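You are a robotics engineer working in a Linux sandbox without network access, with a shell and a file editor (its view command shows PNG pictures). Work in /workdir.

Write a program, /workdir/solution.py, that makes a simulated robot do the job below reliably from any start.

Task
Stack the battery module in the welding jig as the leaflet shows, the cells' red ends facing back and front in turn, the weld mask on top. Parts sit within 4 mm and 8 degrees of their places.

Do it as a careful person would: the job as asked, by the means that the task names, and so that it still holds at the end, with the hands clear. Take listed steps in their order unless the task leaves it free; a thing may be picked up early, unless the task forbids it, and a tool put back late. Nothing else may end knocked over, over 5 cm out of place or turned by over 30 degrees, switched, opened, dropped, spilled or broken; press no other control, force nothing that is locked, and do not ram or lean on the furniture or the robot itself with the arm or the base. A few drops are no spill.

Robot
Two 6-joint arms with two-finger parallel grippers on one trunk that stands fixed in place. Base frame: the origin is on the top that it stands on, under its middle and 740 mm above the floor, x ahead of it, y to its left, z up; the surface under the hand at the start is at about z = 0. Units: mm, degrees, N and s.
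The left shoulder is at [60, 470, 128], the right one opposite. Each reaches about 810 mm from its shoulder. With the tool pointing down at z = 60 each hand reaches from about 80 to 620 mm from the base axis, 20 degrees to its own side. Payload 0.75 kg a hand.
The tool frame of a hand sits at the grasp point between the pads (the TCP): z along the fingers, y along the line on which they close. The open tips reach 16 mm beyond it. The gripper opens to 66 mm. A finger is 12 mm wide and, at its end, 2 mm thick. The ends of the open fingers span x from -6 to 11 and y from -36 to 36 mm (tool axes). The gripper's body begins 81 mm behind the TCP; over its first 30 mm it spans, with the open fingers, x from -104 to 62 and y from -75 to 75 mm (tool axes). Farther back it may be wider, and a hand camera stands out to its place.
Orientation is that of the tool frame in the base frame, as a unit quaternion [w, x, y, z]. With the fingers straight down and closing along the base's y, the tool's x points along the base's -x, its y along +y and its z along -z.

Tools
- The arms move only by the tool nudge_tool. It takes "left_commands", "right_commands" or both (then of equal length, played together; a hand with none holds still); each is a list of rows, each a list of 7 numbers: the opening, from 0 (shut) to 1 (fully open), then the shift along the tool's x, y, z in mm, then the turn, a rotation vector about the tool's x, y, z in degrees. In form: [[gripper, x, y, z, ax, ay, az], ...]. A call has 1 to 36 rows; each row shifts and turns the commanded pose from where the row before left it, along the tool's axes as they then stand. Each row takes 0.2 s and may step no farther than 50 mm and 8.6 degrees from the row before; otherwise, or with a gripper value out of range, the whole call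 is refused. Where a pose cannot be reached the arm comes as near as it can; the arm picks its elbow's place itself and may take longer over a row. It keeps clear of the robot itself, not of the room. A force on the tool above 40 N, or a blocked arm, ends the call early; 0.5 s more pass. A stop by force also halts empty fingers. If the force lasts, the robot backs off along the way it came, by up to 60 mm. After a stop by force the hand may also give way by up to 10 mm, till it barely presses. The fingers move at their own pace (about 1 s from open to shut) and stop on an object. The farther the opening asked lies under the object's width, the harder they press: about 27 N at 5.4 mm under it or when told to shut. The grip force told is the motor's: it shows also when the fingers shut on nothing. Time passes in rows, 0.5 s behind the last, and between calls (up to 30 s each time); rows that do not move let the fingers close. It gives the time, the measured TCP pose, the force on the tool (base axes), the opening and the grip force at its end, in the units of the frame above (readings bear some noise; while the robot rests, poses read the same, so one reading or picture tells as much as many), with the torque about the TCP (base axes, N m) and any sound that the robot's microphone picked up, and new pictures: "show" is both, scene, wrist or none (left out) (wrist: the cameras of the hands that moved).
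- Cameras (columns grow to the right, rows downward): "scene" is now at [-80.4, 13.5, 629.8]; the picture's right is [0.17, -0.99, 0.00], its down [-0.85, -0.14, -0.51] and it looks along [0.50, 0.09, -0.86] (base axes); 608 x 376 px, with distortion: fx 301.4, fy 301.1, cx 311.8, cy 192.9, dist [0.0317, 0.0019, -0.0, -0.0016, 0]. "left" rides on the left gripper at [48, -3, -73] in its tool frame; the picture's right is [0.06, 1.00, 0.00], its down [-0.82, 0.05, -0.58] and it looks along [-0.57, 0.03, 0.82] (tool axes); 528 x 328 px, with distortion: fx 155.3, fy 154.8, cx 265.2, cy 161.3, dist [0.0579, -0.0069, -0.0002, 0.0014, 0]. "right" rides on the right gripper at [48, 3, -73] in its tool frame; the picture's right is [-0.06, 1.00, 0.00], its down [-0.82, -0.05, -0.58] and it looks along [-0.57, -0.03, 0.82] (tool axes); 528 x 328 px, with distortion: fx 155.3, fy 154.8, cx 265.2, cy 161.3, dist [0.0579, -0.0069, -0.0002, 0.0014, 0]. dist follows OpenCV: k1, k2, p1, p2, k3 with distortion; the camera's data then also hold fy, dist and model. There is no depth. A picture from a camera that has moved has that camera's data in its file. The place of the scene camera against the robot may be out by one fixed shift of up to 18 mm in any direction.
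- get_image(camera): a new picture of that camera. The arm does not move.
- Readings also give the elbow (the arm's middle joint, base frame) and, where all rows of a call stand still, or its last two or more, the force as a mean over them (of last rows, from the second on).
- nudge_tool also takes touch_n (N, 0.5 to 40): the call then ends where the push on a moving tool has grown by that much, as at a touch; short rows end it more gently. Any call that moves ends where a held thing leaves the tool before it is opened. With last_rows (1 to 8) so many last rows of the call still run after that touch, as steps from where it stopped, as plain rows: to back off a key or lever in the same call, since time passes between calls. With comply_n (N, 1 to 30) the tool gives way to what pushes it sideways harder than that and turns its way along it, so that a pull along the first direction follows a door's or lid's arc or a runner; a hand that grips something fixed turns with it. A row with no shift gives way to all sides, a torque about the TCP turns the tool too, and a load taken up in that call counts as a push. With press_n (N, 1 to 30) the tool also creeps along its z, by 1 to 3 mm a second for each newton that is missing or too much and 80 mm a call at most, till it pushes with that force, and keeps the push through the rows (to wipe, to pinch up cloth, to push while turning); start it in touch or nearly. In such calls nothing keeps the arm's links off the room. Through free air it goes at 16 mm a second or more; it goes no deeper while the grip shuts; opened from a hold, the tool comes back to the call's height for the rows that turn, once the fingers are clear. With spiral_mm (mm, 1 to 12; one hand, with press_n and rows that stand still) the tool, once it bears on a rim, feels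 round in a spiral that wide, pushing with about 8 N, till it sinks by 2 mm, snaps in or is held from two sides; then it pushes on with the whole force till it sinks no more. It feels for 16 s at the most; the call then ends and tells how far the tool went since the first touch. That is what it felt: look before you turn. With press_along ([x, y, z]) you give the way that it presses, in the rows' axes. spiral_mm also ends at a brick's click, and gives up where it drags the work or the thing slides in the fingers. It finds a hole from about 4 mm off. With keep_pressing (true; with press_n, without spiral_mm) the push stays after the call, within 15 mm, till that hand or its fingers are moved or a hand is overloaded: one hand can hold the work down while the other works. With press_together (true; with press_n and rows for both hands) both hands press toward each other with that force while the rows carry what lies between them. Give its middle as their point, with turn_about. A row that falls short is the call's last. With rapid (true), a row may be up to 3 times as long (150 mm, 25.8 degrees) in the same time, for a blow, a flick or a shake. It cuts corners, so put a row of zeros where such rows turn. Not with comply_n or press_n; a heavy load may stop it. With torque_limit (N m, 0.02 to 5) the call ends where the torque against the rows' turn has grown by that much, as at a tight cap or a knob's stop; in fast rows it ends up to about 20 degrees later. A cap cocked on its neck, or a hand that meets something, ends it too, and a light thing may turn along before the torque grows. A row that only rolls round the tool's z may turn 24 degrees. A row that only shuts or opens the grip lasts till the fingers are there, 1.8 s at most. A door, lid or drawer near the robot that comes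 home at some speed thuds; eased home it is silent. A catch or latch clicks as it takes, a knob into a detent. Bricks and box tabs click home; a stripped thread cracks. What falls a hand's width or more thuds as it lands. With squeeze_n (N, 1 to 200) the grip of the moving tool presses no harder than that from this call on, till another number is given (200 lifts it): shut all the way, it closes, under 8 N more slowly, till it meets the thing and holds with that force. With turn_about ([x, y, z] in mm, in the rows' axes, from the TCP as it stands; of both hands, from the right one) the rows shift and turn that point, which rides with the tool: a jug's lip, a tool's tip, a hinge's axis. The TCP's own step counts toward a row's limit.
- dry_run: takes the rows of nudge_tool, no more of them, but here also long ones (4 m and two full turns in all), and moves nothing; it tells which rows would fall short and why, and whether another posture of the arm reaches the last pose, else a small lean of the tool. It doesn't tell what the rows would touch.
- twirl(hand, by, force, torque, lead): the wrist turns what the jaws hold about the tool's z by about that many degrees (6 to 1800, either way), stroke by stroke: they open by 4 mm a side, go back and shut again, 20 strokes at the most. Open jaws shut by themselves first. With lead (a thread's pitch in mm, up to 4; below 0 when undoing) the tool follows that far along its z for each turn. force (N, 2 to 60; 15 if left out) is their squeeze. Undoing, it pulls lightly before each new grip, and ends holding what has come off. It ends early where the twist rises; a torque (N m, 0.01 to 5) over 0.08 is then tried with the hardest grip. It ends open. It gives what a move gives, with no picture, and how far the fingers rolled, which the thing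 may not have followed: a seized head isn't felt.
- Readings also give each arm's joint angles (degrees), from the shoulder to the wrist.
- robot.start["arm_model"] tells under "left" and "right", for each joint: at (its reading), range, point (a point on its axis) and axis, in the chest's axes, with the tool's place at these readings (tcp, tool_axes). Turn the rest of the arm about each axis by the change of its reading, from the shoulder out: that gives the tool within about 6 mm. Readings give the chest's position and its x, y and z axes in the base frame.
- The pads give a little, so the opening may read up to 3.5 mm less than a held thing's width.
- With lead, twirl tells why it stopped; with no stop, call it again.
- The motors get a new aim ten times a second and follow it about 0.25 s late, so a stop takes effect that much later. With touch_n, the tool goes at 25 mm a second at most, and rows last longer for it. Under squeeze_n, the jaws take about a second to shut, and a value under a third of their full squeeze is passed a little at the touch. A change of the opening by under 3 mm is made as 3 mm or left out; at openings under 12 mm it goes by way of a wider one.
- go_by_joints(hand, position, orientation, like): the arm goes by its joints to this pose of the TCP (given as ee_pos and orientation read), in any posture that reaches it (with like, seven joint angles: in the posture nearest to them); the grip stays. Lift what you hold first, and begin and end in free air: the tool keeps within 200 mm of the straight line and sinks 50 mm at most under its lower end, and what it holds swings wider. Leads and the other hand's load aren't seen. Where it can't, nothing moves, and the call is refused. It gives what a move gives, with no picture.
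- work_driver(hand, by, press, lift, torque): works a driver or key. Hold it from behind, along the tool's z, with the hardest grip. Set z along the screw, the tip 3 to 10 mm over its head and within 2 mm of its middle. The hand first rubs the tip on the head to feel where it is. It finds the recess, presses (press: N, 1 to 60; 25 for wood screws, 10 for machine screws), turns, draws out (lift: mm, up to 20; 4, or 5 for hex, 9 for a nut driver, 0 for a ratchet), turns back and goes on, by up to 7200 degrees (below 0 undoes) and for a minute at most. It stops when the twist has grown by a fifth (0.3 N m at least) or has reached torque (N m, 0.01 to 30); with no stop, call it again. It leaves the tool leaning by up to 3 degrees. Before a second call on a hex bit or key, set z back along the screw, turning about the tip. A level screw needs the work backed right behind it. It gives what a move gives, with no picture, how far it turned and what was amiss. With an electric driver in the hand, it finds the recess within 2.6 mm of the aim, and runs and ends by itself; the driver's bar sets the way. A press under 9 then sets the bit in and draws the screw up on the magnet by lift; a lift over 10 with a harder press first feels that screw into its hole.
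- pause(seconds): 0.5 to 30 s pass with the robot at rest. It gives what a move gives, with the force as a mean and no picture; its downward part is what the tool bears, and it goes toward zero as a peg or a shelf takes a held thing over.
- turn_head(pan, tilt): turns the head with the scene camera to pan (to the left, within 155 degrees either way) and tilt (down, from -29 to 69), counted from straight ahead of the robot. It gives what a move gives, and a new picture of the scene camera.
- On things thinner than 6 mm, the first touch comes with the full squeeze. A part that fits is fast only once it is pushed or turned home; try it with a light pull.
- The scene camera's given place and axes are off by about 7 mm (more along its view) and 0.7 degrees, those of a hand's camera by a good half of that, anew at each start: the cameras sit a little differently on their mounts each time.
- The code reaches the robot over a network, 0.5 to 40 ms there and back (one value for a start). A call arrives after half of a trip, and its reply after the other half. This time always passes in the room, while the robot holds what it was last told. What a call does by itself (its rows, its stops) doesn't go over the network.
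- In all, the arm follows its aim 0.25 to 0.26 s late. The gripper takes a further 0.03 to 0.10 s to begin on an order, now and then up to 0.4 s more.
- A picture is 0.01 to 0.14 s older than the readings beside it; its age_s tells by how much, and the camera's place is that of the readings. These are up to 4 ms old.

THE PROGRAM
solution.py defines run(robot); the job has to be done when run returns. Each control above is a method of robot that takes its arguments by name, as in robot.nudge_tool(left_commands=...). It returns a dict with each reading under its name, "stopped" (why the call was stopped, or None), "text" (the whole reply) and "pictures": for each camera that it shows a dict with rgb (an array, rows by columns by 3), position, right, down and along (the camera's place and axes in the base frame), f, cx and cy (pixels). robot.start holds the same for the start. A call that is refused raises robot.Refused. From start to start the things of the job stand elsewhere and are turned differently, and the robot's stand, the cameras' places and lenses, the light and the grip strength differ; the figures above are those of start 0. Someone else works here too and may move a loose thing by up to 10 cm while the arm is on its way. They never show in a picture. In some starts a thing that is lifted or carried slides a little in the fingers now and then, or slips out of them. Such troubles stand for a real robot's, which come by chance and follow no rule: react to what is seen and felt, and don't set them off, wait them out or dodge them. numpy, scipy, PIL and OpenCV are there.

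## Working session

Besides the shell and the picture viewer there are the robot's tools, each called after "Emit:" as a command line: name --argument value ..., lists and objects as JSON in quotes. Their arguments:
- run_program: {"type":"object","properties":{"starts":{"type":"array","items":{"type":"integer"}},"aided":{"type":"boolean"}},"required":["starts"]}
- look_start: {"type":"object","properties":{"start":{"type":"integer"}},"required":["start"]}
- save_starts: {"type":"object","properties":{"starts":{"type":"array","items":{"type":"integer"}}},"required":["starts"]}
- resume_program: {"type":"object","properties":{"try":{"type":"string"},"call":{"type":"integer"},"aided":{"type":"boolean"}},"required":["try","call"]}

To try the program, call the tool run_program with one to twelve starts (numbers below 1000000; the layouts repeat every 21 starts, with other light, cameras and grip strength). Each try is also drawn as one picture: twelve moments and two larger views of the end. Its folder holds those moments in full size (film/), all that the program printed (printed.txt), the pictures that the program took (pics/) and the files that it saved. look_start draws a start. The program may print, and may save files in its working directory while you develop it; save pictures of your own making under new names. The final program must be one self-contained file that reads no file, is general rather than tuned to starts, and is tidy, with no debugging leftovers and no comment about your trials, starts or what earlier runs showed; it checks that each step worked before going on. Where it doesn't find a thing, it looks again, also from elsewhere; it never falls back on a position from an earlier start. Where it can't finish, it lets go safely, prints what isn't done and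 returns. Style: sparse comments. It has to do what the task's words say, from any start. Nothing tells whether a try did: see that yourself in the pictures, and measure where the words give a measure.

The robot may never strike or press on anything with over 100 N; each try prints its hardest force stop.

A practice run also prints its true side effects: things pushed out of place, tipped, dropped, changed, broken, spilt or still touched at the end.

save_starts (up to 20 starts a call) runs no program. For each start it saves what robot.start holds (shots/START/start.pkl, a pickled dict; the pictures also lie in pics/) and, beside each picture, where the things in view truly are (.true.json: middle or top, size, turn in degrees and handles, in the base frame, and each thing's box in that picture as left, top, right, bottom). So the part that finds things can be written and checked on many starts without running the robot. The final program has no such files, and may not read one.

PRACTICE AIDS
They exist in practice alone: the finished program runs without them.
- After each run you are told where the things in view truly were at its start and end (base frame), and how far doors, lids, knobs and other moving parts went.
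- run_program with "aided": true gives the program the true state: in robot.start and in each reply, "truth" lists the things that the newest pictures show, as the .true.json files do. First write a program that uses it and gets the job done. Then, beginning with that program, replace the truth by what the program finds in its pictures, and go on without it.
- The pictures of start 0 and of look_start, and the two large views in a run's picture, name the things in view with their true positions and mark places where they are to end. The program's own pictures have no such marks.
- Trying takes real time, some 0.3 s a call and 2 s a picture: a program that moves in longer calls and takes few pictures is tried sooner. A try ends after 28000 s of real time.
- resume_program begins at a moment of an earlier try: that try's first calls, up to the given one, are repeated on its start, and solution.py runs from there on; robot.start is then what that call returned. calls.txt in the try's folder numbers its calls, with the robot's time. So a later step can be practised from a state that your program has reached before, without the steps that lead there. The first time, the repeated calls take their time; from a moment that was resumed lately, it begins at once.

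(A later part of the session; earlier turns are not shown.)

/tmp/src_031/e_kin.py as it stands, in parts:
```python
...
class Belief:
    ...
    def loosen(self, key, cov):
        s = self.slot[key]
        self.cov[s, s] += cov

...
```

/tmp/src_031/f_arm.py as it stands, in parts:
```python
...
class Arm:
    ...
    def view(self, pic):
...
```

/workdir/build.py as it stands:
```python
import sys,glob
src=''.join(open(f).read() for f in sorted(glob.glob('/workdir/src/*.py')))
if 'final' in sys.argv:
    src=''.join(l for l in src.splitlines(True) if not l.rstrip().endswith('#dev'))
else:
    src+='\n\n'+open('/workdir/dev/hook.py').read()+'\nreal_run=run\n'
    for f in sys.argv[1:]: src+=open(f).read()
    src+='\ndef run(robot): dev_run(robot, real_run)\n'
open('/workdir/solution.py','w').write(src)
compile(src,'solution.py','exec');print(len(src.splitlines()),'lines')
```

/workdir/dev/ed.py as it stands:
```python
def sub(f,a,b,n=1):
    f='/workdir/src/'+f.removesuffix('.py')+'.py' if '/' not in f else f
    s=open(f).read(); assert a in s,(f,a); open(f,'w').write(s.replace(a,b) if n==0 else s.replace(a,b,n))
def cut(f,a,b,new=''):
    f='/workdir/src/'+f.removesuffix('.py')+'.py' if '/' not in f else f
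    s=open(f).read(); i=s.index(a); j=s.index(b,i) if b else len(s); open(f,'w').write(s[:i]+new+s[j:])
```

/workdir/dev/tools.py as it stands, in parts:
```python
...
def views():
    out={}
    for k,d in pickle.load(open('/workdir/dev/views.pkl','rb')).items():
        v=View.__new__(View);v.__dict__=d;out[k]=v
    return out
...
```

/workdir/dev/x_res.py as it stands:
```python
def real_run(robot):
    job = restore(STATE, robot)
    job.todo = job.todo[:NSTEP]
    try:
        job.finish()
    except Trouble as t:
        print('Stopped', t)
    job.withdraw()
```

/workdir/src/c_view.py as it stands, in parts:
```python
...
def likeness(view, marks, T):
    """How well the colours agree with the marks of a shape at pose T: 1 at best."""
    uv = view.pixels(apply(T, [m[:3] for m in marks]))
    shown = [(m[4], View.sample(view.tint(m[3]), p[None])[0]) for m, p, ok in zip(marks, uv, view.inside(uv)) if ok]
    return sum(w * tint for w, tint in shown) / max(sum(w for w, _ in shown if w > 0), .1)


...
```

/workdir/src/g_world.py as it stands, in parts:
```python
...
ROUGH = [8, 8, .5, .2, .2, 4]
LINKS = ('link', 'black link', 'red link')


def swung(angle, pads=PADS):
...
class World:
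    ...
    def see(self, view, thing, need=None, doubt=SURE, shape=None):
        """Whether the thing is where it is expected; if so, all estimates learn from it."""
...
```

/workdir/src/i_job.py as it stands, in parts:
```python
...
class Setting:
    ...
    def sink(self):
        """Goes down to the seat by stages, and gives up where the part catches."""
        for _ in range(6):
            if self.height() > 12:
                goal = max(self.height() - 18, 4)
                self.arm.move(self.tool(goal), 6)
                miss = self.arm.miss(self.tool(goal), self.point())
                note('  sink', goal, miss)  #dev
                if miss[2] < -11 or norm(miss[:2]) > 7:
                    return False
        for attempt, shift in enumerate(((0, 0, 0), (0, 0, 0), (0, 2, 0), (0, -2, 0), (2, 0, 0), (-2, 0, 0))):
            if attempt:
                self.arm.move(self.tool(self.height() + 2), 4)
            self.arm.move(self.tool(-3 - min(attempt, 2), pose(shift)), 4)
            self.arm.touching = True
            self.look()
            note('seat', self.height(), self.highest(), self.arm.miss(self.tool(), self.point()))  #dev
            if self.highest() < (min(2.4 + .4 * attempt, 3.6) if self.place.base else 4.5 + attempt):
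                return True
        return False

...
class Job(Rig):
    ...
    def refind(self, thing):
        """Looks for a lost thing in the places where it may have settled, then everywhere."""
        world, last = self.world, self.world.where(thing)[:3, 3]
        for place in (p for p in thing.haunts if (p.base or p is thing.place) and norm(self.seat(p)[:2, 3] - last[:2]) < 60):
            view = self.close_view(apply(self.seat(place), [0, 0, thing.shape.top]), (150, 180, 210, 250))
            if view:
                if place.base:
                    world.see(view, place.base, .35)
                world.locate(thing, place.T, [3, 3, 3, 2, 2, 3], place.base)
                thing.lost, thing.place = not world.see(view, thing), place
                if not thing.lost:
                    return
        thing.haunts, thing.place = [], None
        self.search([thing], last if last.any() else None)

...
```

```bash
cd /workdir; cat src/f_arm.py; cat dev/hook.py; cat dev/sum.sh dev/n.sh
```

```text
# ---------------------------------------------------------------- arms and head

MOUNT = {'left': pose([48, -3, -72.5], rot([-28.0, -26.4, 83.63])), 'right': pose([48, 3, -73], rot([-26.85, -28.5, 90.22]))}
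SLACK = spread([.5, .5, .6, .2, .2, .15])
OPEN = 66.0
BAND = np.array([.27, .75, .2, .1, .08, .28])
SAG = np.array([0, .18, 0, 0, 0, 0])
FINGER_OUTLINE = np.array([[10, 1.5, 15.9], [10, 0, 16.6], [-.2, -.6, 15], [-22.6, 5.5, -51.5], [-22, 70, -55],
                           [20, 70, -45], [21.5, 36, -35], [19.8, 23.4, -34.4]])


class Trouble(Exception):
    """A step did not go as planned."""


class Unreached(Trouble):
    """The arm stopped short of its goal without touching anything."""


class Missing(Trouble):
    def __init__(self, thing):
        super().__init__(f'the {thing.kind} is not where it should be')
        self.thing = thing


def finger_shape(width):
    s = Shape(2.0)
    for e in (-1, 1):
        for a, b, out, step in (((10, 1.5, 15.9), (18.4, 20.1, -26.8), (1, 0, 0), 2), ((8, -.1, 16.3), (1.8, -.4, 15.3), (0, 0, 1), 1),
                                ((.6, -.4, 16.1), (-20.3, 4.9, -44.8), (-1, 0, 0), 2), ((6.2, 7.4, -55.2), (17.9, 7.65, -55.1), (0, 0, 1), 1),
                                ((12.4, 6.3, -43.9), (20.2, 7.3, -52.3), (-1, 0, 0), 1), ((8.5, 5.5, -29.9), (11.2, 5.9, -41.6), (-1, 0, 0), 1)):
            a, b = ((np.array(p) + [0, width / 2, 0]) * [1, e, 1] for p in (a, b))
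            s.line(a, b, out, DARK, trim=1, step=step)
    return s.done()


def hand_balls(width):
    """Fingers, cameras, body and wrist as balls (x, y, z, radius) in the tool's frame."""
    balls = [(x, e * (width / 2 + y), 16 - u, 0) for u in range(0, 53, 4) for e in (-1, 1)
             for x in np.linspace(-.335 * u, 10 + .195 * u, 3) for y in np.linspace(.09 * u, 2 + .43 * u, 2 + u // 20)]
    balls += [(x, e * (width / 2 + 17), z, 12) for x in (-12, 10) for z in (-48, -62, -76) for e in (-1, 1)]
    balls += [(x, y, z, r) for x, z, r in ((52, -78, 16), (-99, -132, 23)) for y in (-12, 12)]
    balls += [(x, y, z, 13) for x in np.linspace(-91, 49, 8) for y in np.linspace(-62, 62, 7) for z in (-94, -112)]
    balls += [(x, y, -135, 22) for x in (-18, 18) for y in (-85, -60, 60, 85)]
    return np.array(balls + [(0, 0, -150, 55), (0, 0, -205, 50)], float)


WIDE_HAND = hand_balls(OPEN)


class Arm:
    """An arm with its camera. Its poses are the readings, corrected by what the camera has shown."""

    def __init__(self, robot, hand, belief):
        self.robot, self.hand, self.belief = robot, hand, belief
        self.chain = Chain(robot.start['arm_model'][hand], np.array(robot.start['chest position'], float))
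        self.shoulder = self.chain.point[1]
        self.offset, self.flex, self.slack, self.mount = ((hand, k) for k in ('offset', 'flex', 'slack', 'mount'))
        belief.set(self.mount, MOUNT[hand], spread([2.5, 2.5, 4, .3, .3, .3]))
        belief.set(self.offset, np.zeros(6), spread([1, 1, 1.3, 2.2, 2, 2.2]))
        belief.set(self.flex, np.array([0, 0, 0, .3, .4, .4]), spread([0, .04, .08, .3, .3, .3]))
        belief.set(self.slack, np.zeros(6), SLACK)
        self.read(robot.start)
        self.pictured, self.opening, self.parked, self.touching = self.q, OPEN, False, False
        self.held = self.grip = None
        # A sliding joint trails its command by its band of friction, on the side it came from.
        self.band, self.side, self.command = BAND.copy(), np.zeros(6), self.q

    def read(self, reply):
        w, x, y, z = reply[self.hand + '_orientation']
        T = pose(reply[self.hand + '_ee_pos'], Rotation.from_quat([x, y, z, w]).as_matrix())
        q = np.array(reply[self.hand + '_joint angles'], float)[JOINTS]
        T[:3, :3] = rigid(T[:3, :3] + self.chain.fk(q)[:3, :3])
        fine = self.chain.solve(T, q)
        self.q = q if fine is None else fine
        self.width = reply[self.hand + '_gripper_width']

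    def error(self, q):
        return self.belief[self.offset] + self.belief[self.flex] * self.chain.torque(q)

    def tool(self, q=None):
        q = self.q if q is None else q
        return self.chain.fk(q + self.error(q)) @ twist(self.belief[self.slack])

    def joints_for(self, T, near=None):
        q = self.chain.ik(T @ inv(twist(self.belief[self.slack])), near)
        if q is not None:
            q = q - self.error(q - self.belief[self.offset])
            return q if (q > self.chain.low - 1).all() and (q < self.chain.high + 1).all() and q[2] > 13 else None

    def view(self, pic):
        view = View(pic)
        view.call = len(CALLS)  #dev
        view.source, view.q, view.width, view.mount = self, self.q, self.width, self.belief[self.mount]
        way = untwist(inv(self.chain.fk(self.pictured)) @ self.chain.fk(self.q))
        self.belief.fade(self.slack, np.exp(-norm(way[:3]) / 250 - norm(way[3:]) / 90 - .01), SLACK)
        self.pictured = self.q
        for e in (-1, 1):
            X = (FINGER_OUTLINE + [0, self.width / 2, 0]) * [1, e, 1]
            X = np.concatenate([np.linspace(a, b, 12) for a, b in zip(X, np.roll(X, -1, 0))])
            uv = view.project(apply(inv(view.mount), X))
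            cv2.fillPoly(view.hidden, [np.round(uv).astype(np.int32)], 1)
        view.hidden = cv2.dilate(view.hidden, np.ones((5, 5)))
        view.hidden[int(view.c[1] + .3 * view.f[1]):] = 1
        view.T = self.camera(view)[0]
        return view

    def sway(self, q, key):
        """How a pose that is kept in the tool's frame hangs on the estimated errors."""
        J, A = self.chain.jacobian(q + self.error(q))[1], adjoint(inv(self.belief[key]))
        return [(self.offset, A @ J), (self.flex, A @ J * self.chain.torque(q)), (self.slack, A), (key, np.eye(6))]

    def camera(self, view):
        return self.tool(view.q) @ self.belief[self.mount], self.sway(view.q, self.mount)

    def rows(self, commands):
        poses = [self.chain.fk(q) for q in (self.command, *commands)]
        return [[self.opening / OPEN, *map(float, untwist(inv(a) @ b))] for a, b in zip(poses, poses[1:])]

    def refused(self, joints):
        """Which of these joint positions the robot would stop short of."""
        rows = self.rows([*np.linspace(self.command, joints[0], 5)[1:], *joints])
        try:
            short = re.search(r'fall short: row ([\d, ]+)', self.robot.dry_run(**{self.hand + '_commands': rows})['text'])
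        except self.robot.Refused:
            short = None
        return np.isin(np.arange(len(joints)) + 5, [int(n) for n in re.findall(r'\d+', short[1])] if short else [])

    def send(self, commands, **options):
        parts = [int(max(norm(row[1:4]) / 45, norm(row[4:]) / 7.8)) + 2 for row in self.rows(commands)]
        commands = [q for a, b, n in zip((self.command, *commands), commands, parts) for q in np.linspace(a, b, n)[1:]]
        rows = self.rows(commands)
        for i in range(0, len(rows), 36):
            try:
                reply = self.robot.nudge_tool(**{self.hand + '_commands': rows[i:i + 36]}, **options)
            except self.robot.Refused as refusal:
                raise Trouble(f'a move was refused: {refusal}')
            self.read(reply)
            self.command = commands[min(i + 36, len(rows)) - 1]
            note_arm(self)  #dev
            why = reply['stopped'] or next((key for key in reply if 'out of reach' in key), None)
            if why:
                self.command, self.side, self.touching = self.q, np.zeros(6), False
                raise (Trouble if reply['stopped'] else Unreached)(f'the {self.hand} arm stopped: {why}')
        return reply

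    def look(self):
        return self.view(self.send([self.command], show='wrist')['pictures'][self.hand])

    def set_opening(self, opening):
        self.opening = opening
        self.send([self.command] * 2)

    def aim(self):
        return self.command - self.side * self.band

    def follow(self, path):
        """Moves through joint positions, a row for each, leading each joint by its friction."""
        commands, last = [], self.aim()
        for q in path:
            moved = np.abs(q - last) > .04
            self.side, last = np.where(moved, np.sign(q - last), self.side), np.where(moved, q, last)
            commands.append(q + self.side * self.band)
        self.send(commands)

    def rebase(self):
        """In free air, what lies between command and arm is sag; moves then count from where the arm is."""
        if not self.touching:
            self.command = self.q + self.side * self.band

    def travel(self, nodes, speed=30.0):
        """Moves through the nodes at up to `speed` mm a row, starting and ending gently."""
        self.rebase()
        fine = [self.aim()]
        for q in nodes:
            fine += list(np.linspace(fine[-1], q, int(np.abs(q - fine[-1]).max() / 2) + 2)[1:])
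        fine, poses = np.array(fine), [self.chain.fk(q) for q in fine]
        steps = np.array([untwist(inv(a) @ b) for a, b in zip(poses, poses[1:])])
        rows = np.r_[0, np.cumsum(np.maximum(norm(steps[:, :3], 1) / speed, norm(steps[:, 3:], 1) / (.2 * speed)) + 1e-9)]
        pace = np.ones(1)
        while pace.sum() < rows[-1]:
            k = np.arange(len(pace) + 1)
            pace = np.minimum(1, np.minimum(.3 + .35 * k, .15 + .3 * k[::-1]))
        at = np.cumsum(pace) / pace.sum() * rows[-1]
        path = np.array([np.interp(at, rows, column) for column in fine.T]).T
        self.follow([q - SAG * (self.chain.torque(q) - self.chain.torque(fine[0])) for q in path])

    def line(self, start, goal):
        """Joint positions along the straight line between two poses."""
        shift, turn = goal[:3, 3] - start[:3, 3], rotvec(goal[:3, :3] @ start[:3, :3].T)
        nodes = [self.q]
        for s in np.linspace(0, 1, int(norm(shift) / 8 + norm(turn) / 4) + 2)[1:]:
            nodes.append(self.joints_for(pose(start[:3, 3] + s * shift, rot(s * turn) @ start[:3, :3]), nodes[-1]))
            if nodes[-1] is None:
                raise Unreached('a pose is out of reach')
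        return nodes[1:]

    def move(self, goal, speed=14.0):
        self.travel(self.line(self.tool(self.aim() if self.touching else self.q), goal), speed)

    def rise(self, height):
        """Goes straight up, or as far as the arm reaches; returns how far."""
        here = self.tool()
        for h in np.arange(height, 1, -3):
            if self.joints_for(raised(here, h), self.q) is not None:
                with contextlib.suppress(Unreached):
                    self.move(raised(here, h), 8)
                break
        return self.tool()[2, 3] - here[2, 3]

    def miss(self, goal, point):
        here = self.tool()
        return np.r_[apply(goal, point) - apply(here, point), rotvec(goal[:3, :3] @ here[:3, :3].T)]

    def effect(self, point):
        """How the joints shift a point of the tool and turn it, in the base's axes."""
        T, J = self.chain.jacobian(self.q + self.error(self.q))
        return np.kron(np.eye(2), T[:3, :3]) @ adjoint(pose(-np.asarray(point))) @ J

    def settle(self, goal, point=TIPS, across=.6, height=1.2, turn=.7, tries=8):
        """Brings a point of the tool to its place in the goal pose, always coming down on it with the shoulder."""
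        limit = np.array([across, across, height, turn, turn, turn])
        self.rebase()
        for attempt in range(tries):
            miss, J = self.miss(goal, point) / limit, self.effect(point) / limit[:, None]
            note('    try', attempt, miss * limit)  #dev
            if np.abs(miss).max() < 1:
                return True
            best = np.inf
            for used in ([1, 2, 4], [0, 1, 2, 4], [1, 2, 4, 5], [0, 1, 2, 4, 5], [0, 1, 2, 3, 4, 5], [0], [5], [0, 5], [0, 3, 5]):
                dq = np.zeros(6)
                dq[used] = np.linalg.lstsq(J[:, used], miss, rcond=None)[0]
                cost = (np.maximum(np.abs(miss - J @ dq) - .5, 0) ** 2).sum() + .03 * len(used) + .1 * (3 in used)
                if cost < best:
                    best, step = cost, dq * (.7 if attempt else 1)
            before, side, aim = self.q, self.side, self.aim() + step
            hop = np.array([0, .55, 0, 0, 0, 0]) if step[1] and step[1] < .4 else 0
            self.follow([aim - hop] * 2 + [aim - hop / 2, aim] if np.any(hop) else np.linspace(self.aim(), aim, 3)[1:])
            self.band += .15 * (step - self.q + before) * self.side * (self.side * side < 0) * [1, 1, 0, 0, 0, 1]
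            self.band = np.clip(self.band, .5 * BAND, 1.5 * BAND)
        return np.abs(self.miss(goal, point) / limit).max() < 1

    def plunge(self, depth, point):
        """A short, quick move straight down, with no joint turning back."""
        J = self.effect(point)
        step = np.linalg.solve(J, [0, 0, -depth, 0, 0, 0])
        least = .035 * depth
        if step[1] < least:
            step[:] = 0
            step[1] = least
            step[[2, 4]] = np.linalg.lstsq(J[:3, [2, 4]], [0, 0, -depth] - least * J[:3, 1], rcond=None)[0]
        self.touching = True
        self.follow([self.aim() + step])

    def relax(self):
        """Takes the command back to where the arm is, so that it presses on nothing."""
        self.side, self.touching = np.zeros(6), False
        self.send(np.linspace(self.command, self.q, 4)[1:])


class Head:
    def __init__(self, robot, belief):
        self.robot, self.belief = robot, belief

    def look(self, pan=0.0, tilt=58.0):
        view = View(self.robot.turn_head(pan=pan, tilt=tilt)['pictures']['scene'])
        self.belief.set(self, view.T, spread([10, 10, 12, .6, .6, .6]))
        view.source = self
        view.call = len(CALLS)  #dev
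        return view

    def camera(self, view):
        return self.belief[self], [(self, np.eye(6))]
import pickle, time, traceback, os
np.set_printoptions(precision=1, suppress=True, linewidth=200)
CALLS, NOTES, FITS, ARMS = [], [], [], []
def note(*a):
    s = f'{len(CALLS)} ' + ' '.join(f'{x:.2f}' if isinstance(x, (float, np.floating)) else str(x) for x in a)
    NOTES.append(s)
def note_fit(view, thing, fit):
    d = untwist(inv(fit.guess) @ fit.T)
    r = dict(call=view.call, cam=getattr(view.source, 'hand', 'scene'), kind=thing.kind, held=bool(thing.holder), score=fit.score, seen=fit.seen, T=fit.T, guess=fit.guess,
             prior=fit.prior, cov=fit.cov, C=view.T.copy(), width=view.width, mount=view.mount, others=[(next(k for k, v in SHAPES.items() if v is s), T) for s, T in fit.others],
             hidden=np.packbits(view.hidden))
    if hasattr(fit, 'edges'): r.update(uv=fit.edges.uv.astype('float32'), offset=fit.offset.astype('float32'))
    FITS.append(r)
    note('  fit', len(FITS) - 1, thing.kind, 'held' if thing.holder else '', fit.score, int(fit.seen), d, 'chi', float(np.sqrt(d @ np.linalg.solve(fit.prior, d))))
def note_arm(arm):
    ARMS.append(dict(call=len(CALLS), hand=arm.hand, q=arm.q.copy(), command=np.array(arm.command), side=arm.side.copy(), band=arm.band.copy(), tool=arm.tool()))
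import io
class Saver(pickle.Pickler):
    def persistent_id(self, o):
        if isinstance(o, type) and globals().get(o.__name__) is o: return ('cls', o.__name__)
        if isinstance(o, Shape): return ('shape', next(k for k, v in SHAPES.items() if v is o))
        if isinstance(o, Grip): return ('grip', next((k, v.grips.index(o)) for k, v in SHAPES.items() if o in v.grips))
        if isinstance(o, Recorder) or type(o).__name__ == 'Fake': return ('robot', 0)
def checkpoint(job):
    f = io.BytesIO(); Saver(f).dump(job); STATES[len(CALLS)] = f.getvalue(); note('checkpoint', len(job.todo))
def restore(data, robot):
    class Loader(pickle.Unpickler):
        def persistent_load(self, p): return globals()[p[1]] if p[0] == 'cls' else SHAPES[p[1]] if p[0] == 'shape' else SHAPES[p[1][0]].grips[p[1][1]] if p[0] == 'grip' else robot
    return Loader(io.BytesIO(data)).load()
STATES = {}
class Recorder:
    def __init__(self, robot):
        self.inner, self.start, self.Refused = robot, robot.start, robot.Refused
    def __getattr__(self, name):
        f = getattr(self.inner, name)
        def call(**k):
            r = f(**k)
            d = {a: b for a, b in r.items() if a not in ('pictures',)}
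            d['pictures'] = {c: {a: b for a, b in p.items() if a != 'rgb'} for c, p in r.get('pictures', {}).items()}
            CALLS.append((name, k, d))
            if r.get('stopped'): note('STOPPED', r['stopped'])
            return r
        return call
def dev_run(robot, main):
    t = time.time(); c = time.process_time()
    try:
        main(Recorder(robot))
    except Exception:
        note(traceback.format_exc()); print(traceback.format_exc()[-120:])
    print('calls', len(CALLS), 'wall', int(time.time() - t), 'cpu', int(time.process_time() - c))
    open('notes.txt', 'w').write('\n'.join(NOTES) + '\n')
    start = dict(robot.start); start['pictures'] = {c: {a: b for a, b in p.items() if a != 'rgb'} for c, p in start.get('pictures', {}).items()}
    pickle.dump(dict(calls=CALLS, fits=FITS, arms=ARMS, start=start, states=STATES), open('log.pkl', 'wb'))
# sum.sh prefix : troubles per run
for d in /workdir/runs/$1*; do echo "== $(basename $d) first carry at $(grep -m1 ' carry ' $d/notes.txt | cut -d' ' -f1), carries $(grep -c ' carry ' $d/notes.txt), re-entries $(grep ' entry ' $d/notes.txt | awk '$4>0' | wc -l), seats $(grep -c ' seat ' $d/notes.txt)"
grep -E "TROUBLE|shifted|Error|placed .* False" $d/notes.txt | sed -E 's/  +/ /g; s/\[ /[/g; s/ \]/]/g; s/TROUBLE/T/' | cut -c1-${W:-75} | awk '{printf "%s | ",$0} END{print ""}'; done
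# n.sh run from to [exclude-regex]
awk -v a=${2:-0} -v b=${3:-99999} '$1+0>=a && $1+0<=b && $1 ~ /^[0-9]+$/' /workdir/runs/$1/notes.txt | grep -vE "${4:- try |  fit }" | sed -E 's/  +/ /g; s/\[ /[/g; s/ \]/]/g' | cut -c1-${W:-130}
```

```bash
cd /workdir; cat > /tmp/e.py <<'E'
import sys; sys.path.insert(0,'/workdir/dev')
from ed import *
sub('g_world',"""LINKS = ('link', 'black link', 'red link')
""","""LINKS = ('link', 'black link', 'red link')
NO_KNOB = [(x, y, 15, 'orange', 1) for x in (-4, 0, 4) for y in (-2, 2)]
""")
sub('g_world',"""            return False
        self.belief.loosen(thing, doubt)
""","""            return False
        # An empty seat has much the same edges as a link, but shows the carrier in place of the knob.
        if thing.base and thing.kind in LINKS and likeness(view, NO_KNOB, view.T @ fit.T) > .6:
            return False
        self.belief.loosen(thing, doubt)
""")
E
python /tmp/e.py; W=150 bash dev/n.sh 033_start80 0 700 ' try ' | grep -n -E "TROUBLE|carry|plate" | head -70
```

```text
63:77 carry plate right [394.9 -388.2 5.9 0. -0. 2.] lean 0.00 3 0.00 False
65:80 fit 28 plate 0.65 75 [0.2 -0.6 -0.4 -0.6 0.1 0.1] chi 1.02
67:82 fit 30 plate 0.77 104 [-0.3 -0.6 -0.2 -0.4 0.2 0.] chi 0.99
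70:88 fit 31 plate held 0.77 150 [-0.3 -0.6 0.6 -0.2 0.2 -0.1] chi 1.35
72:88 put plate True [0. 64.6 12. 0. 0. 0.]
75:92 fit 34 plate held 0.55 78 [1. -0.3 -0.2 0. 0.1 0.] chi 2.06
76:92 fit 35 plate held 0.66 149 [0.4 0. 0. 0.1 -0. -0.] chi 1.07
79:95 fit 38 plate held 0.78 70 [0. -0. -0.2 0. 0. 0.] chi 0.42
80:95 fit 39 plate held 0.65 125 [-0.2 0. -0. 0. 0.2 -0.] chi 0.67
84:107 fit 42 plate held 0.77 48 [0. -0. -0. 0. 0.1 0.] chi 0.26
85:107 fit 43 plate held 0.58 111 [-0.1 0.1 -0.1 0.1 0. -0.1] chi 1.17
91:112 shifted plate right 0.55 0.66 [2.7 -0. -0.7 -0.2 -8.5 0.1] [] 4.33
92:112 fit 45 plate held 0.64 80 [-0.2 0.2 0.1 0.1 0.1 -0.1] chi 0.27
95:115 shifted plate right 0.61 0.68 [-1.7 -0.1 -0. -0.6 -1.1 -0.2] [] 4.27
96:115 fit 47 plate held 0.68 76 [-0.2 0.1 0.1 0.1 0.1 0.] chi 0.20
99:119 fit 49 plate 0.65 99 [-0.4 0. 1.5 -0.2 -0.7 0.] chi 1.60
100:119 placed plate [-0.3 0. 1.4 -0.1 -0.7 0.]
102:119 carry plate right [391.6 -348.5 6.2 -0. -0.2 1.6] lean 0.00 3 0.00 False
104:122 fit 51 plate 0.56 75 [0.5 -1. 0.1 -1. -0. -0.] chi 1.47
106:124 fit 53 plate 0.69 83 [0. -0.2 -0. -0.2 0.1 0.3] chi 0.86
109:133 fit 54 plate held 0.74 124 [-0.7 -0.6 0.5 -0.2 0.5 -0.1] chi 1.41
111:133 put plate True [0. 32.3 12. 0. 0. 0.]
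114:137 fit 57 plate held 0.63 82 [-0.2 0.3 -0.5 0. -0. 0.] chi 1.04
115:137 fit 58 plate held 0.68 148 [0.4 0.1 -0.1 0.1 -0.2 -0.1] chi 1.07
118:140 fit 61 plate held 0.70 66 [-0.2 0. -0.1 -0. 0.1 -0.] chi 0.41
119:140 fit 62 plate held 0.70 124 [0.1 0. 0.1 0. -0. -0.] chi 0.35
123:155 fit 65 plate held 0.72 55 [-0.5 0. -0.1 -0. 0.1 -0.] chi 0.95
124:155 fit 66 plate held 0.71 113 [-0.1 -0. 0. -0. 0.5 0.] chi 1.53
130:160 fit 68 plate held 0.74 101 [-0.2 -0. -0. -0. 0.4 0.1] chi 1.11
133:164 fit 70 plate 0.68 114 [-0.1 -0.6 -0.2 -0.3 -0.1 -0.] chi 0.84
134:164 placed plate [-0.1 -0.5 -0.1 -0.3 -0.1 -0.]
136:164 carry plate right [390.5 -312. 6.1 -0. -0.3 1.7] lean 0.00 3 0.00 False
138:167 fit 72 plate 0.65 99 [0.1 0.3 -0.3 -0.3 0.4 0.2] chi 0.81
140:169 fit 74 plate 0.67 105 [-0.1 -0.6 0.2 -0.4 -0. 0.2] chi 1.09
143:177 fit 75 plate held 0.74 124 [0.4 -0.6 0.7 -0.3 0.3 -0.1] chi 1.49
145:177 put plate True [0. 0. 12. 0. 0. 0.]
148:181 fit 78 plate held 0.60 117 [0. 0.1 0.4 0. -0.2 0.] chi 0.75
149:181 fit 79 plate held 0.73 147 [0.6 0.1 -0.3 0.1 -0.2 -0.1] chi 1.60
152:184 fit 82 plate held 0.68 57 [-0.3 -0.1 -0.1 -0. 0.1 -0.] chi 0.63
153:184 fit 83 plate held 0.66 148 [0.1 -0. -0.1 0. 0.1 -0.] chi 0.48
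157:188 fit 86 plate held 0.73 54 [-0.1 -0.1 0. 0. -0. -0.] chi 0.45
158:188 fit 87 plate held 0.69 137 [-0.2 -0.1 -0.1 -0. 0.4 0.] chi 1.27
164:193 fit 89 plate held 0.70 120 [-0.3 0. -0.1 -0. 0.5 0.2] chi 1.57
167:197 fit 91 plate 0.67 114 [-0.2 1.3 5.5 0.7 -3.1 -0.1] chi 1.79
168:197 placed plate [-0.2 1.3 5.5 0.7 -3.1 -0.1]
170:200 fit 93 plate 0.67 121 [0. 0.2 1.7 0.3 0. 0.2] chi 0.60
172:200 carry plate right [389.2 -275.9 5.9 0. -0.4 1.7] lean 0.00 3 0.00 False
174:202 fit 95 plate 0.65 97 [0.5 -0.9 -0.3 -1. 0.3 0.] chi 1.50
176:204 fit 97 plate 0.78 104 [0.2 -0.3 -0.1 -0.3 0.1 0.1] chi 0.97
179:212 shifted plate right 0.40 0.52 [1.5 -0.1 11.9 0.3 -0.1 0.3] [] 6.50
180:212 fit 98 plate held 0.53 136 [0. -0. -0.5 -0. 0. -0.] chi 0.48
182:212 put plate True [0. -32.3 12. 0. 0. 0.]
184:213 TROUBLE the right arm stopped: stopped in row 5 (right hand): the held thing left the tool; the commanded pose is now the measured one
186:217 fit 100 plate 0.40 82 [3.6 -0.8 -0.1 0.2 2.4 0.] chi 1.72
187:217 carry plate right [393.4 -277.5 5.6 0.1 1.9 1.8] lean 0.00 3 0.00 False
189:219 fit 102 plate 0.28 102 [4.9 1. -5.8 0.1 -0.6 0.2] chi 3.45
190:219 TROUBLE the plate is not where it should be
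193:224 fit 105 plate 0.37 82 [3.6 -0.9 -0.2 -0. 2.5 -0.3] chi 1.77
194:224 carry plate right [387.8 -239.1 6. 0. -0.5 1.7] lean 0.00 3 0.00 False
196:226 fit 107 plate 0.26 74 [-0.2 3.4 -0. -0.8 -0. 0.6] chi 2.03
197:226 TROUBLE the plate is not where it should be
200:231 fit 110 plate 0.49 67 [2.2 2. 0.2 -1.4 1.6 -0.4] chi 1.47
201:231 carry plate right [389.8 -237.4 6.2 -1.4 1. 1.3] lean 0.00 3 0.00 False
203:233 fit 112 plate 0.56 96 [-3. 7.3 3.9 3.1 0.5 0.1] chi 3.46
205:235 fit 114 plate 0.58 79 [0.1 -0.5 5.6 -0.4 2.2 0.3] chi 3.71
208:248 TROUBLE the fingers did not get the plate
209:253 carry plate right [393.7 -278.3 5.6 -0.2 2. 1.6] lean 10.00 3 0.00 False
211:255 fit 116 plate 0.01 91 [0.1 0.4 0. 0. -0. -0.5] chi 0.41
212:255 TROUBLE the plate is not where it should be
215:260 fit 119 plate 0.36 75 [-2.6 1.5 -3.1 -1.1 -2.2 -0.4] chi 1.88
```

```bash
cd /workdir; cat dev/mkres.py; cat dev/x_inj.py; grep -n checkpoint runs/033_start80/notes.txt | head; W=150 bash dev/n.sh 033_start80 200 217 ' try '; sed -n 208,220p runs/033_start80/calls.txt
```

```text
import sys,pickle,subprocess
run,call,n=sys.argv[1],int(sys.argv[2]),int(sys.argv[3])
L=pickle.load(open(f'/workdir/runs/{run}/log.pkl','rb'))
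open('/tmp/x_state.py','w').write(f'STATE={L["states"][call]!r}\nNSTEP={n}\n')
print(subprocess.run(['python','build.py','/tmp/x_state.py','dev/x_res.py',*sys.argv[4:]],cwd='/workdir',capture_output=True,text=True).stdout)
INJ = {}
_go, _follow = Rig.go, Arm.follow
def go(self, arm, T):
    k = arm.held and arm.held.kind
    if k and INJ['want'].get(len(self.todo)) and norm(arm.tool()[:2, 3] - T[:2, 3]) > 60:
        INJ['want'][len(self.todo)] = False; INJ['arm'] = arm
    try: return _go(self, arm, T)
    finally: INJ['arm'] = None
def follow(self, path):
    if INJ.get('arm') is not self: return _follow(self, path)
    INJ['arm'] = None
    _follow(self, path[:max(1, int(len(path) * INJ['rng'].uniform(0, 1)))])
    note('DROP', self.held.kind, untwist(self.tool() @ self.belief[self.held]))
    self.set_opening(min(66, self.width + 8)); self.set_opening(0)
    raise Trouble('dropped')
Rig.go, Arm.follow = go, follow

def real_run(robot):
    job = Job(robot); job.survey(); job.todo = job.steps()
    rng = INJ['rng'] = np.random.default_rng(int(robot.start['left_ee_pos'][0] * 10) + int(robot.start['right_ee_pos'][1] * 10) % 1000)
    INJ['want'] = {int(k): True for k in (*rng.choice(range(10, 16), 2, replace=False), 9, *rng.choice(range(2, 9), 2, replace=False), 1)}
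    fails = []
    while job.todo:
        checkpoint(job)
        try: job.fill(*job.todo[0])
        except Trouble as e:
            note('FAILED', job.todo[0][0], e); fails.append(job.todo[0][0]); job.withdraw()
            if job.todo[0][0] in ('plate', 'carrier'): break
        job.todo.pop(0)
    print('failed', fails)
    job.withdraw()
62:77 checkpoint 20
115:119 checkpoint 19
168:164 checkpoint 18
212:200 checkpoint 17
200 fit 92 jig 0.52 208 [-0.5 -2.2 -0. -0.2 -0.1 0.] chi 2.96
200 fit 93 plate 0.67 121 [0. 0.2 1.7 0.3 0. 0.2] chi 0.60
200 checkpoint 17
200 carry plate right [389.2 -275.9 5.9 0. -0.4 1.7] lean 0.00 3 0.00 False
202 fit 94 rack 0.66 134 [0.1 0.7 -0.2 0.2 -0.1 0.] chi 1.02
202 fit 95 plate 0.65 97 [0.5 -0.9 -0.3 -1. 0.3 0.] chi 1.50
204 fit 96 rack 0.63 128 [0.3 -0.1 0.1 0. -0.2 -0.] chi 1.11
204 fit 97 plate 0.78 104 [0.2 -0.3 -0.1 -0.3 0.1 0.1] chi 0.97
209 grip miss [-0.6 -0.6 0.1 0.1 0.2 0.]
210 width 1.90
212 shifted plate right 0.40 0.52 [1.5 -0.1 11.9 0.3 -0.1 0.3] [] 6.50
212 fit 98 plate held 0.53 136 [0. -0. -0.5 -0. 0. -0.] chi 0.48
212 depth 33.00 20.98
212 put plate True [0. -32.3 12. 0. 0. 0.]
213 STOPPED stopped in row 5 (right hand): the held thing left the tool; the commanded pose is now the measured one
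213 TROUBLE the right arm stopped: stopped in row 5 (right hand): the held thing left the tool; the commanded pose is now the measured one
217 fit 99 rack 0.64 100 [-0.6 0.1 0.5 0. 0.1 0.] chi 1.02
217 fit 100 plate 0.40 82 [3.6 -0.8 -0.1 0.2 2.4 0.] chi 1.72
217 carry plate right [393.4 -277.5 5.6 0.1 1.9 1.8] lean 0.00 3 0.00 False
208 416.2 s nudge_tool
209 417.6 s nudge_tool
210 418.8 s nudge_tool
211 421.0 s nudge_tool
212 421.7 s nudge_tool
213 424.4 s nudge_tool
214 425.5 s nudge_tool
215 426.7 s nudge_tool
216 429.1 s nudge_tool
217 429.9 s nudge_tool
218 436.5 s nudge_tool
219 437.2 s nudge_tool
220 438.4 s nudge_tool
```

```bash
cd /workdir; cat dev/x_res.py; cat > /tmp/e.py <<'E'
import sys; sys.path.insert(0,'/workdir/dev')
from ed import *
sub('i_job',"thing.lost, thing.place = not world.see(view, thing), place","thing.lost, thing.place = not world.see(view, thing, .46 if thing.kind == 'plate' else None), place")
E
python /tmp/e.py; python dev/mkres.py 033_start80 200 2
```

```text
def real_run(robot):
    job = restore(STATE, robot)
    job.todo = job.todo[:NSTEP]
    try:
        job.finish()
    except Trouble as t:
        print('Stopped', t)
    job.withdraw()
2336 lines
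```

Emit:
resume_program --try "033_start80" --call 200

```text
start 80: the program ran to its end; ended at 581 s after 108 calls; force stops 0; side effects: none; picture: runs/034_start80/film.png
truly, at the start (base frame, mm): small battery cell middle [309.0, 358.0, 65.0], turned -87.0 degrees; small battery cell middle [312.0, 296.0, 65.0], turned -87.0 degrees; small battery cell middle [316.0, 234.0, 65.0], turned -87.0 degrees; small battery cell middle [413.0, 363.0, 65.0], turned -87.0 degrees; small battery cell middle [416.0, 302.0, 65.0], turned -87.0 degrees; small battery cell middle [419.0, 240.0, 65.0], turned -87.0 degrees; insulating plate middle [383.0, -237.0, 57.0], turned -88.0 degrees; insulating plate middle [384.0, -273.0, 57.0], turned -88.0 degrees; insulating plate middle [385.0, -309.0, 57.0], turned -88.0 degrees; insulating plate middle [386.0, -345.0, 57.0], turned -88.0 degrees; insulating plate middle [387.0, -381.0, 57.0], turned -88.0 degrees; link carrier middle [89.0, -268.0, 7.0], turned -46.0 degrees; cell link middle [460.0, -472.0, 8.0], turned 109.0 degrees; cell link middle [267.0, -440.0, 8.0], turned 129.0 degrees; cell link middle [358.0, -111.0, 8.0], turned -173.0 degrees; cell link middle [434.0, -92.0, 8.0], turned -137.0 degrees
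truly, at the end (base frame, mm): small battery cell middle [309.0, 358.0, 65.0], turned -87.0 degrees; small battery cell middle [312.0, 296.0, 65.0], turned -87.0 degrees; small battery cell middle [316.0, 234.0, 65.0], turned -87.0 degrees; small battery cell middle [413.0, 363.0, 65.0], turned -87.0 degrees; small battery cell middle [416.0, 302.0, 65.0], turned -87.0 degrees; small battery cell middle [419.0, 240.0, 65.0], turned -87.0 degrees; insulating plate middle [249.0, -94.0, 63.0], turned -90.0 degrees; insulating plate middle [248.0, -62.0, 63.0], turned -90.0 degrees; insulating plate middle [248.0, -30.0, 63.0], turned -90.0 degrees; insulating plate middle [248.0, 2.0, 63.0], turned -90.0 degrees; insulating plate middle [248.0, 34.0, 63.0], turned 90.0 degrees; link carrier middle [89.0, -268.0, 7.0], turned -46.0 degrees; cell link middle [460.0, -472.0, 8.0], turned 109.0 degrees; cell link middle [267.0, -440.0, 8.0], turned 129.0 degrees; cell link middle [358.0, -111.0, 8.0], turned -173.0 degrees; cell link middle [434.0, -92.0, 8.0], turned -137.0 degrees
calls 108 wall 129 cpu 9
```

```bash
cd /workdir; W=150 bash dev/n.sh 034_start80 0 70 ' try ' | head -40
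```

```text
0 checkpoint 2
0 carry plate right [389.2 -275.9 5.9 0. -0.4 1.7] lean 0.00 3 0.00 False
2 fit 0 rack 0.66 136 [0. 0.7 -0.1 0.2 -0.1 0.1] chi 1.07
2 fit 1 plate 0.67 97 [0.4 -0.6 -0.2 -0.8 0.2 0.1] chi 1.21
4 fit 2 rack 0.64 128 [0.2 0.1 -0.1 0. -0.2 -0.1] chi 1.05
4 fit 3 plate 0.74 105 [0.1 0. 0. -0.3 0.1 -0.] chi 1.12
10 grip miss [0.2 -0.5 0.7 -0. -0.1 -0.4]
11 width 1.90
13 fit 4 plate held 0.38 148 [-2.2 -0.3 -0.1 -0.1 1.7 -0.4] chi 1.49
13 depth 33.00 33.66
13 put plate True [0. -32.3 12. 0. 0. 0.]
14 STOPPED stopped in row 4 (right hand): the held thing left the tool; the commanded pose is now the measured one
14 TROUBLE the right arm stopped: stopped in row 4 (right hand): the held thing left the tool; the commanded pose is now the measured one
18 fit 5 rack 0.69 99 [-0.7 0.1 0.4 0. 0.1 -0.] chi 1.03
18 fit 6 plate 0.78 95 [1.5 -0.2 -1.5 0.5 1. -0.6] chi 0.92
18 carry plate right [391. -276.6 4.5 0.6 0.5 1.3] lean 0.00 3 0.00 False
20 fit 7 rack 0.62 133 [1. 0.4 -0.5 0.1 -0.2 -0.] chi 1.27
20 fit 8 plate 0.70 75 [0.3 0.6 0.1 -0.3 0.1 -0.3] chi 0.85
22 fit 9 rack 0.63 130 [0.1 0.1 -0.2 -0. 0. -0.1] chi 0.56
22 fit 10 plate 0.76 104 [-0.9 -0. 0.5 -0.1 0.6 0.] chi 1.30
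23 grip miss [-0.4 -0.3 -0.7 0.3 -0.3 -0.1]
24 width 1.90
26 fit 11 plate held 0.75 122 [2.4 0.4 1.5 0.2 -1.1 -0.1] chi 2.11
26 depth 33.00 33.89
26 put plate True [0. -32.3 12. 0. 0. 0.]
28 fit 12 jig 0.63 417 [0.6 0.4 0.1 0.1 0. 0.1] chi 1.39
30 fit 13 jig 0.61 100 [-0.1 0. 0. -0. -0. -0.] chi 0.31
30 fit 14 plate held 0.68 82 [0. -0.4 0.4 -0.1 0. 0.] chi 0.91
30 fit 15 plate held 0.72 122 [-0.2 0. 0.1 -0. 0.1 -0.1] chi 0.59
32 fit 16 jig 0.62 420 [0.3 0.2 0.1 -0. 0.1 0.] chi 1.24
33 fit 17 jig 0.70 83 [0.1 0.1 -0. 0. -0. 0.] chi 0.49
33 fit 18 plate held 0.64 56 [0.2 0. -0.2 0. -0. 0.] chi 0.54
33 fit 19 plate held 0.74 145 [0.1 0. 0.1 -0. -0. 0.] chi 0.35
45 peck False [0. 1.3 2.3 0.6 -0.1 -0.2]
46 entry 58.60 0 -1.28 -1.20 [-0.5 -1.5 -0. 0.1 0.1 -0.3]
48 fit 20 jig 0.62 435 [-0.1 0.1 0.1 -0. 0.1 0.] chi 0.89
49 fit 21 jig 0.69 60 [0.3 0. -0. 0. -0. 0.1] chi 0.96
49 fit 22 plate held 0.71 64 [0.4 -0. 0.1 -0. -0. 0.] chi 0.98
49 fit 23 plate held 0.73 122 [-0.3 -0. -0. -0. 0.1 -0.] chi 0.80
56 peck True [-0.4 -0.1 0.1 -0.2 0.1 0.5]
```

```bash
cd /workdir; python build.py; cp -r src /tmp/src_035
```

```text
2326 lines
```

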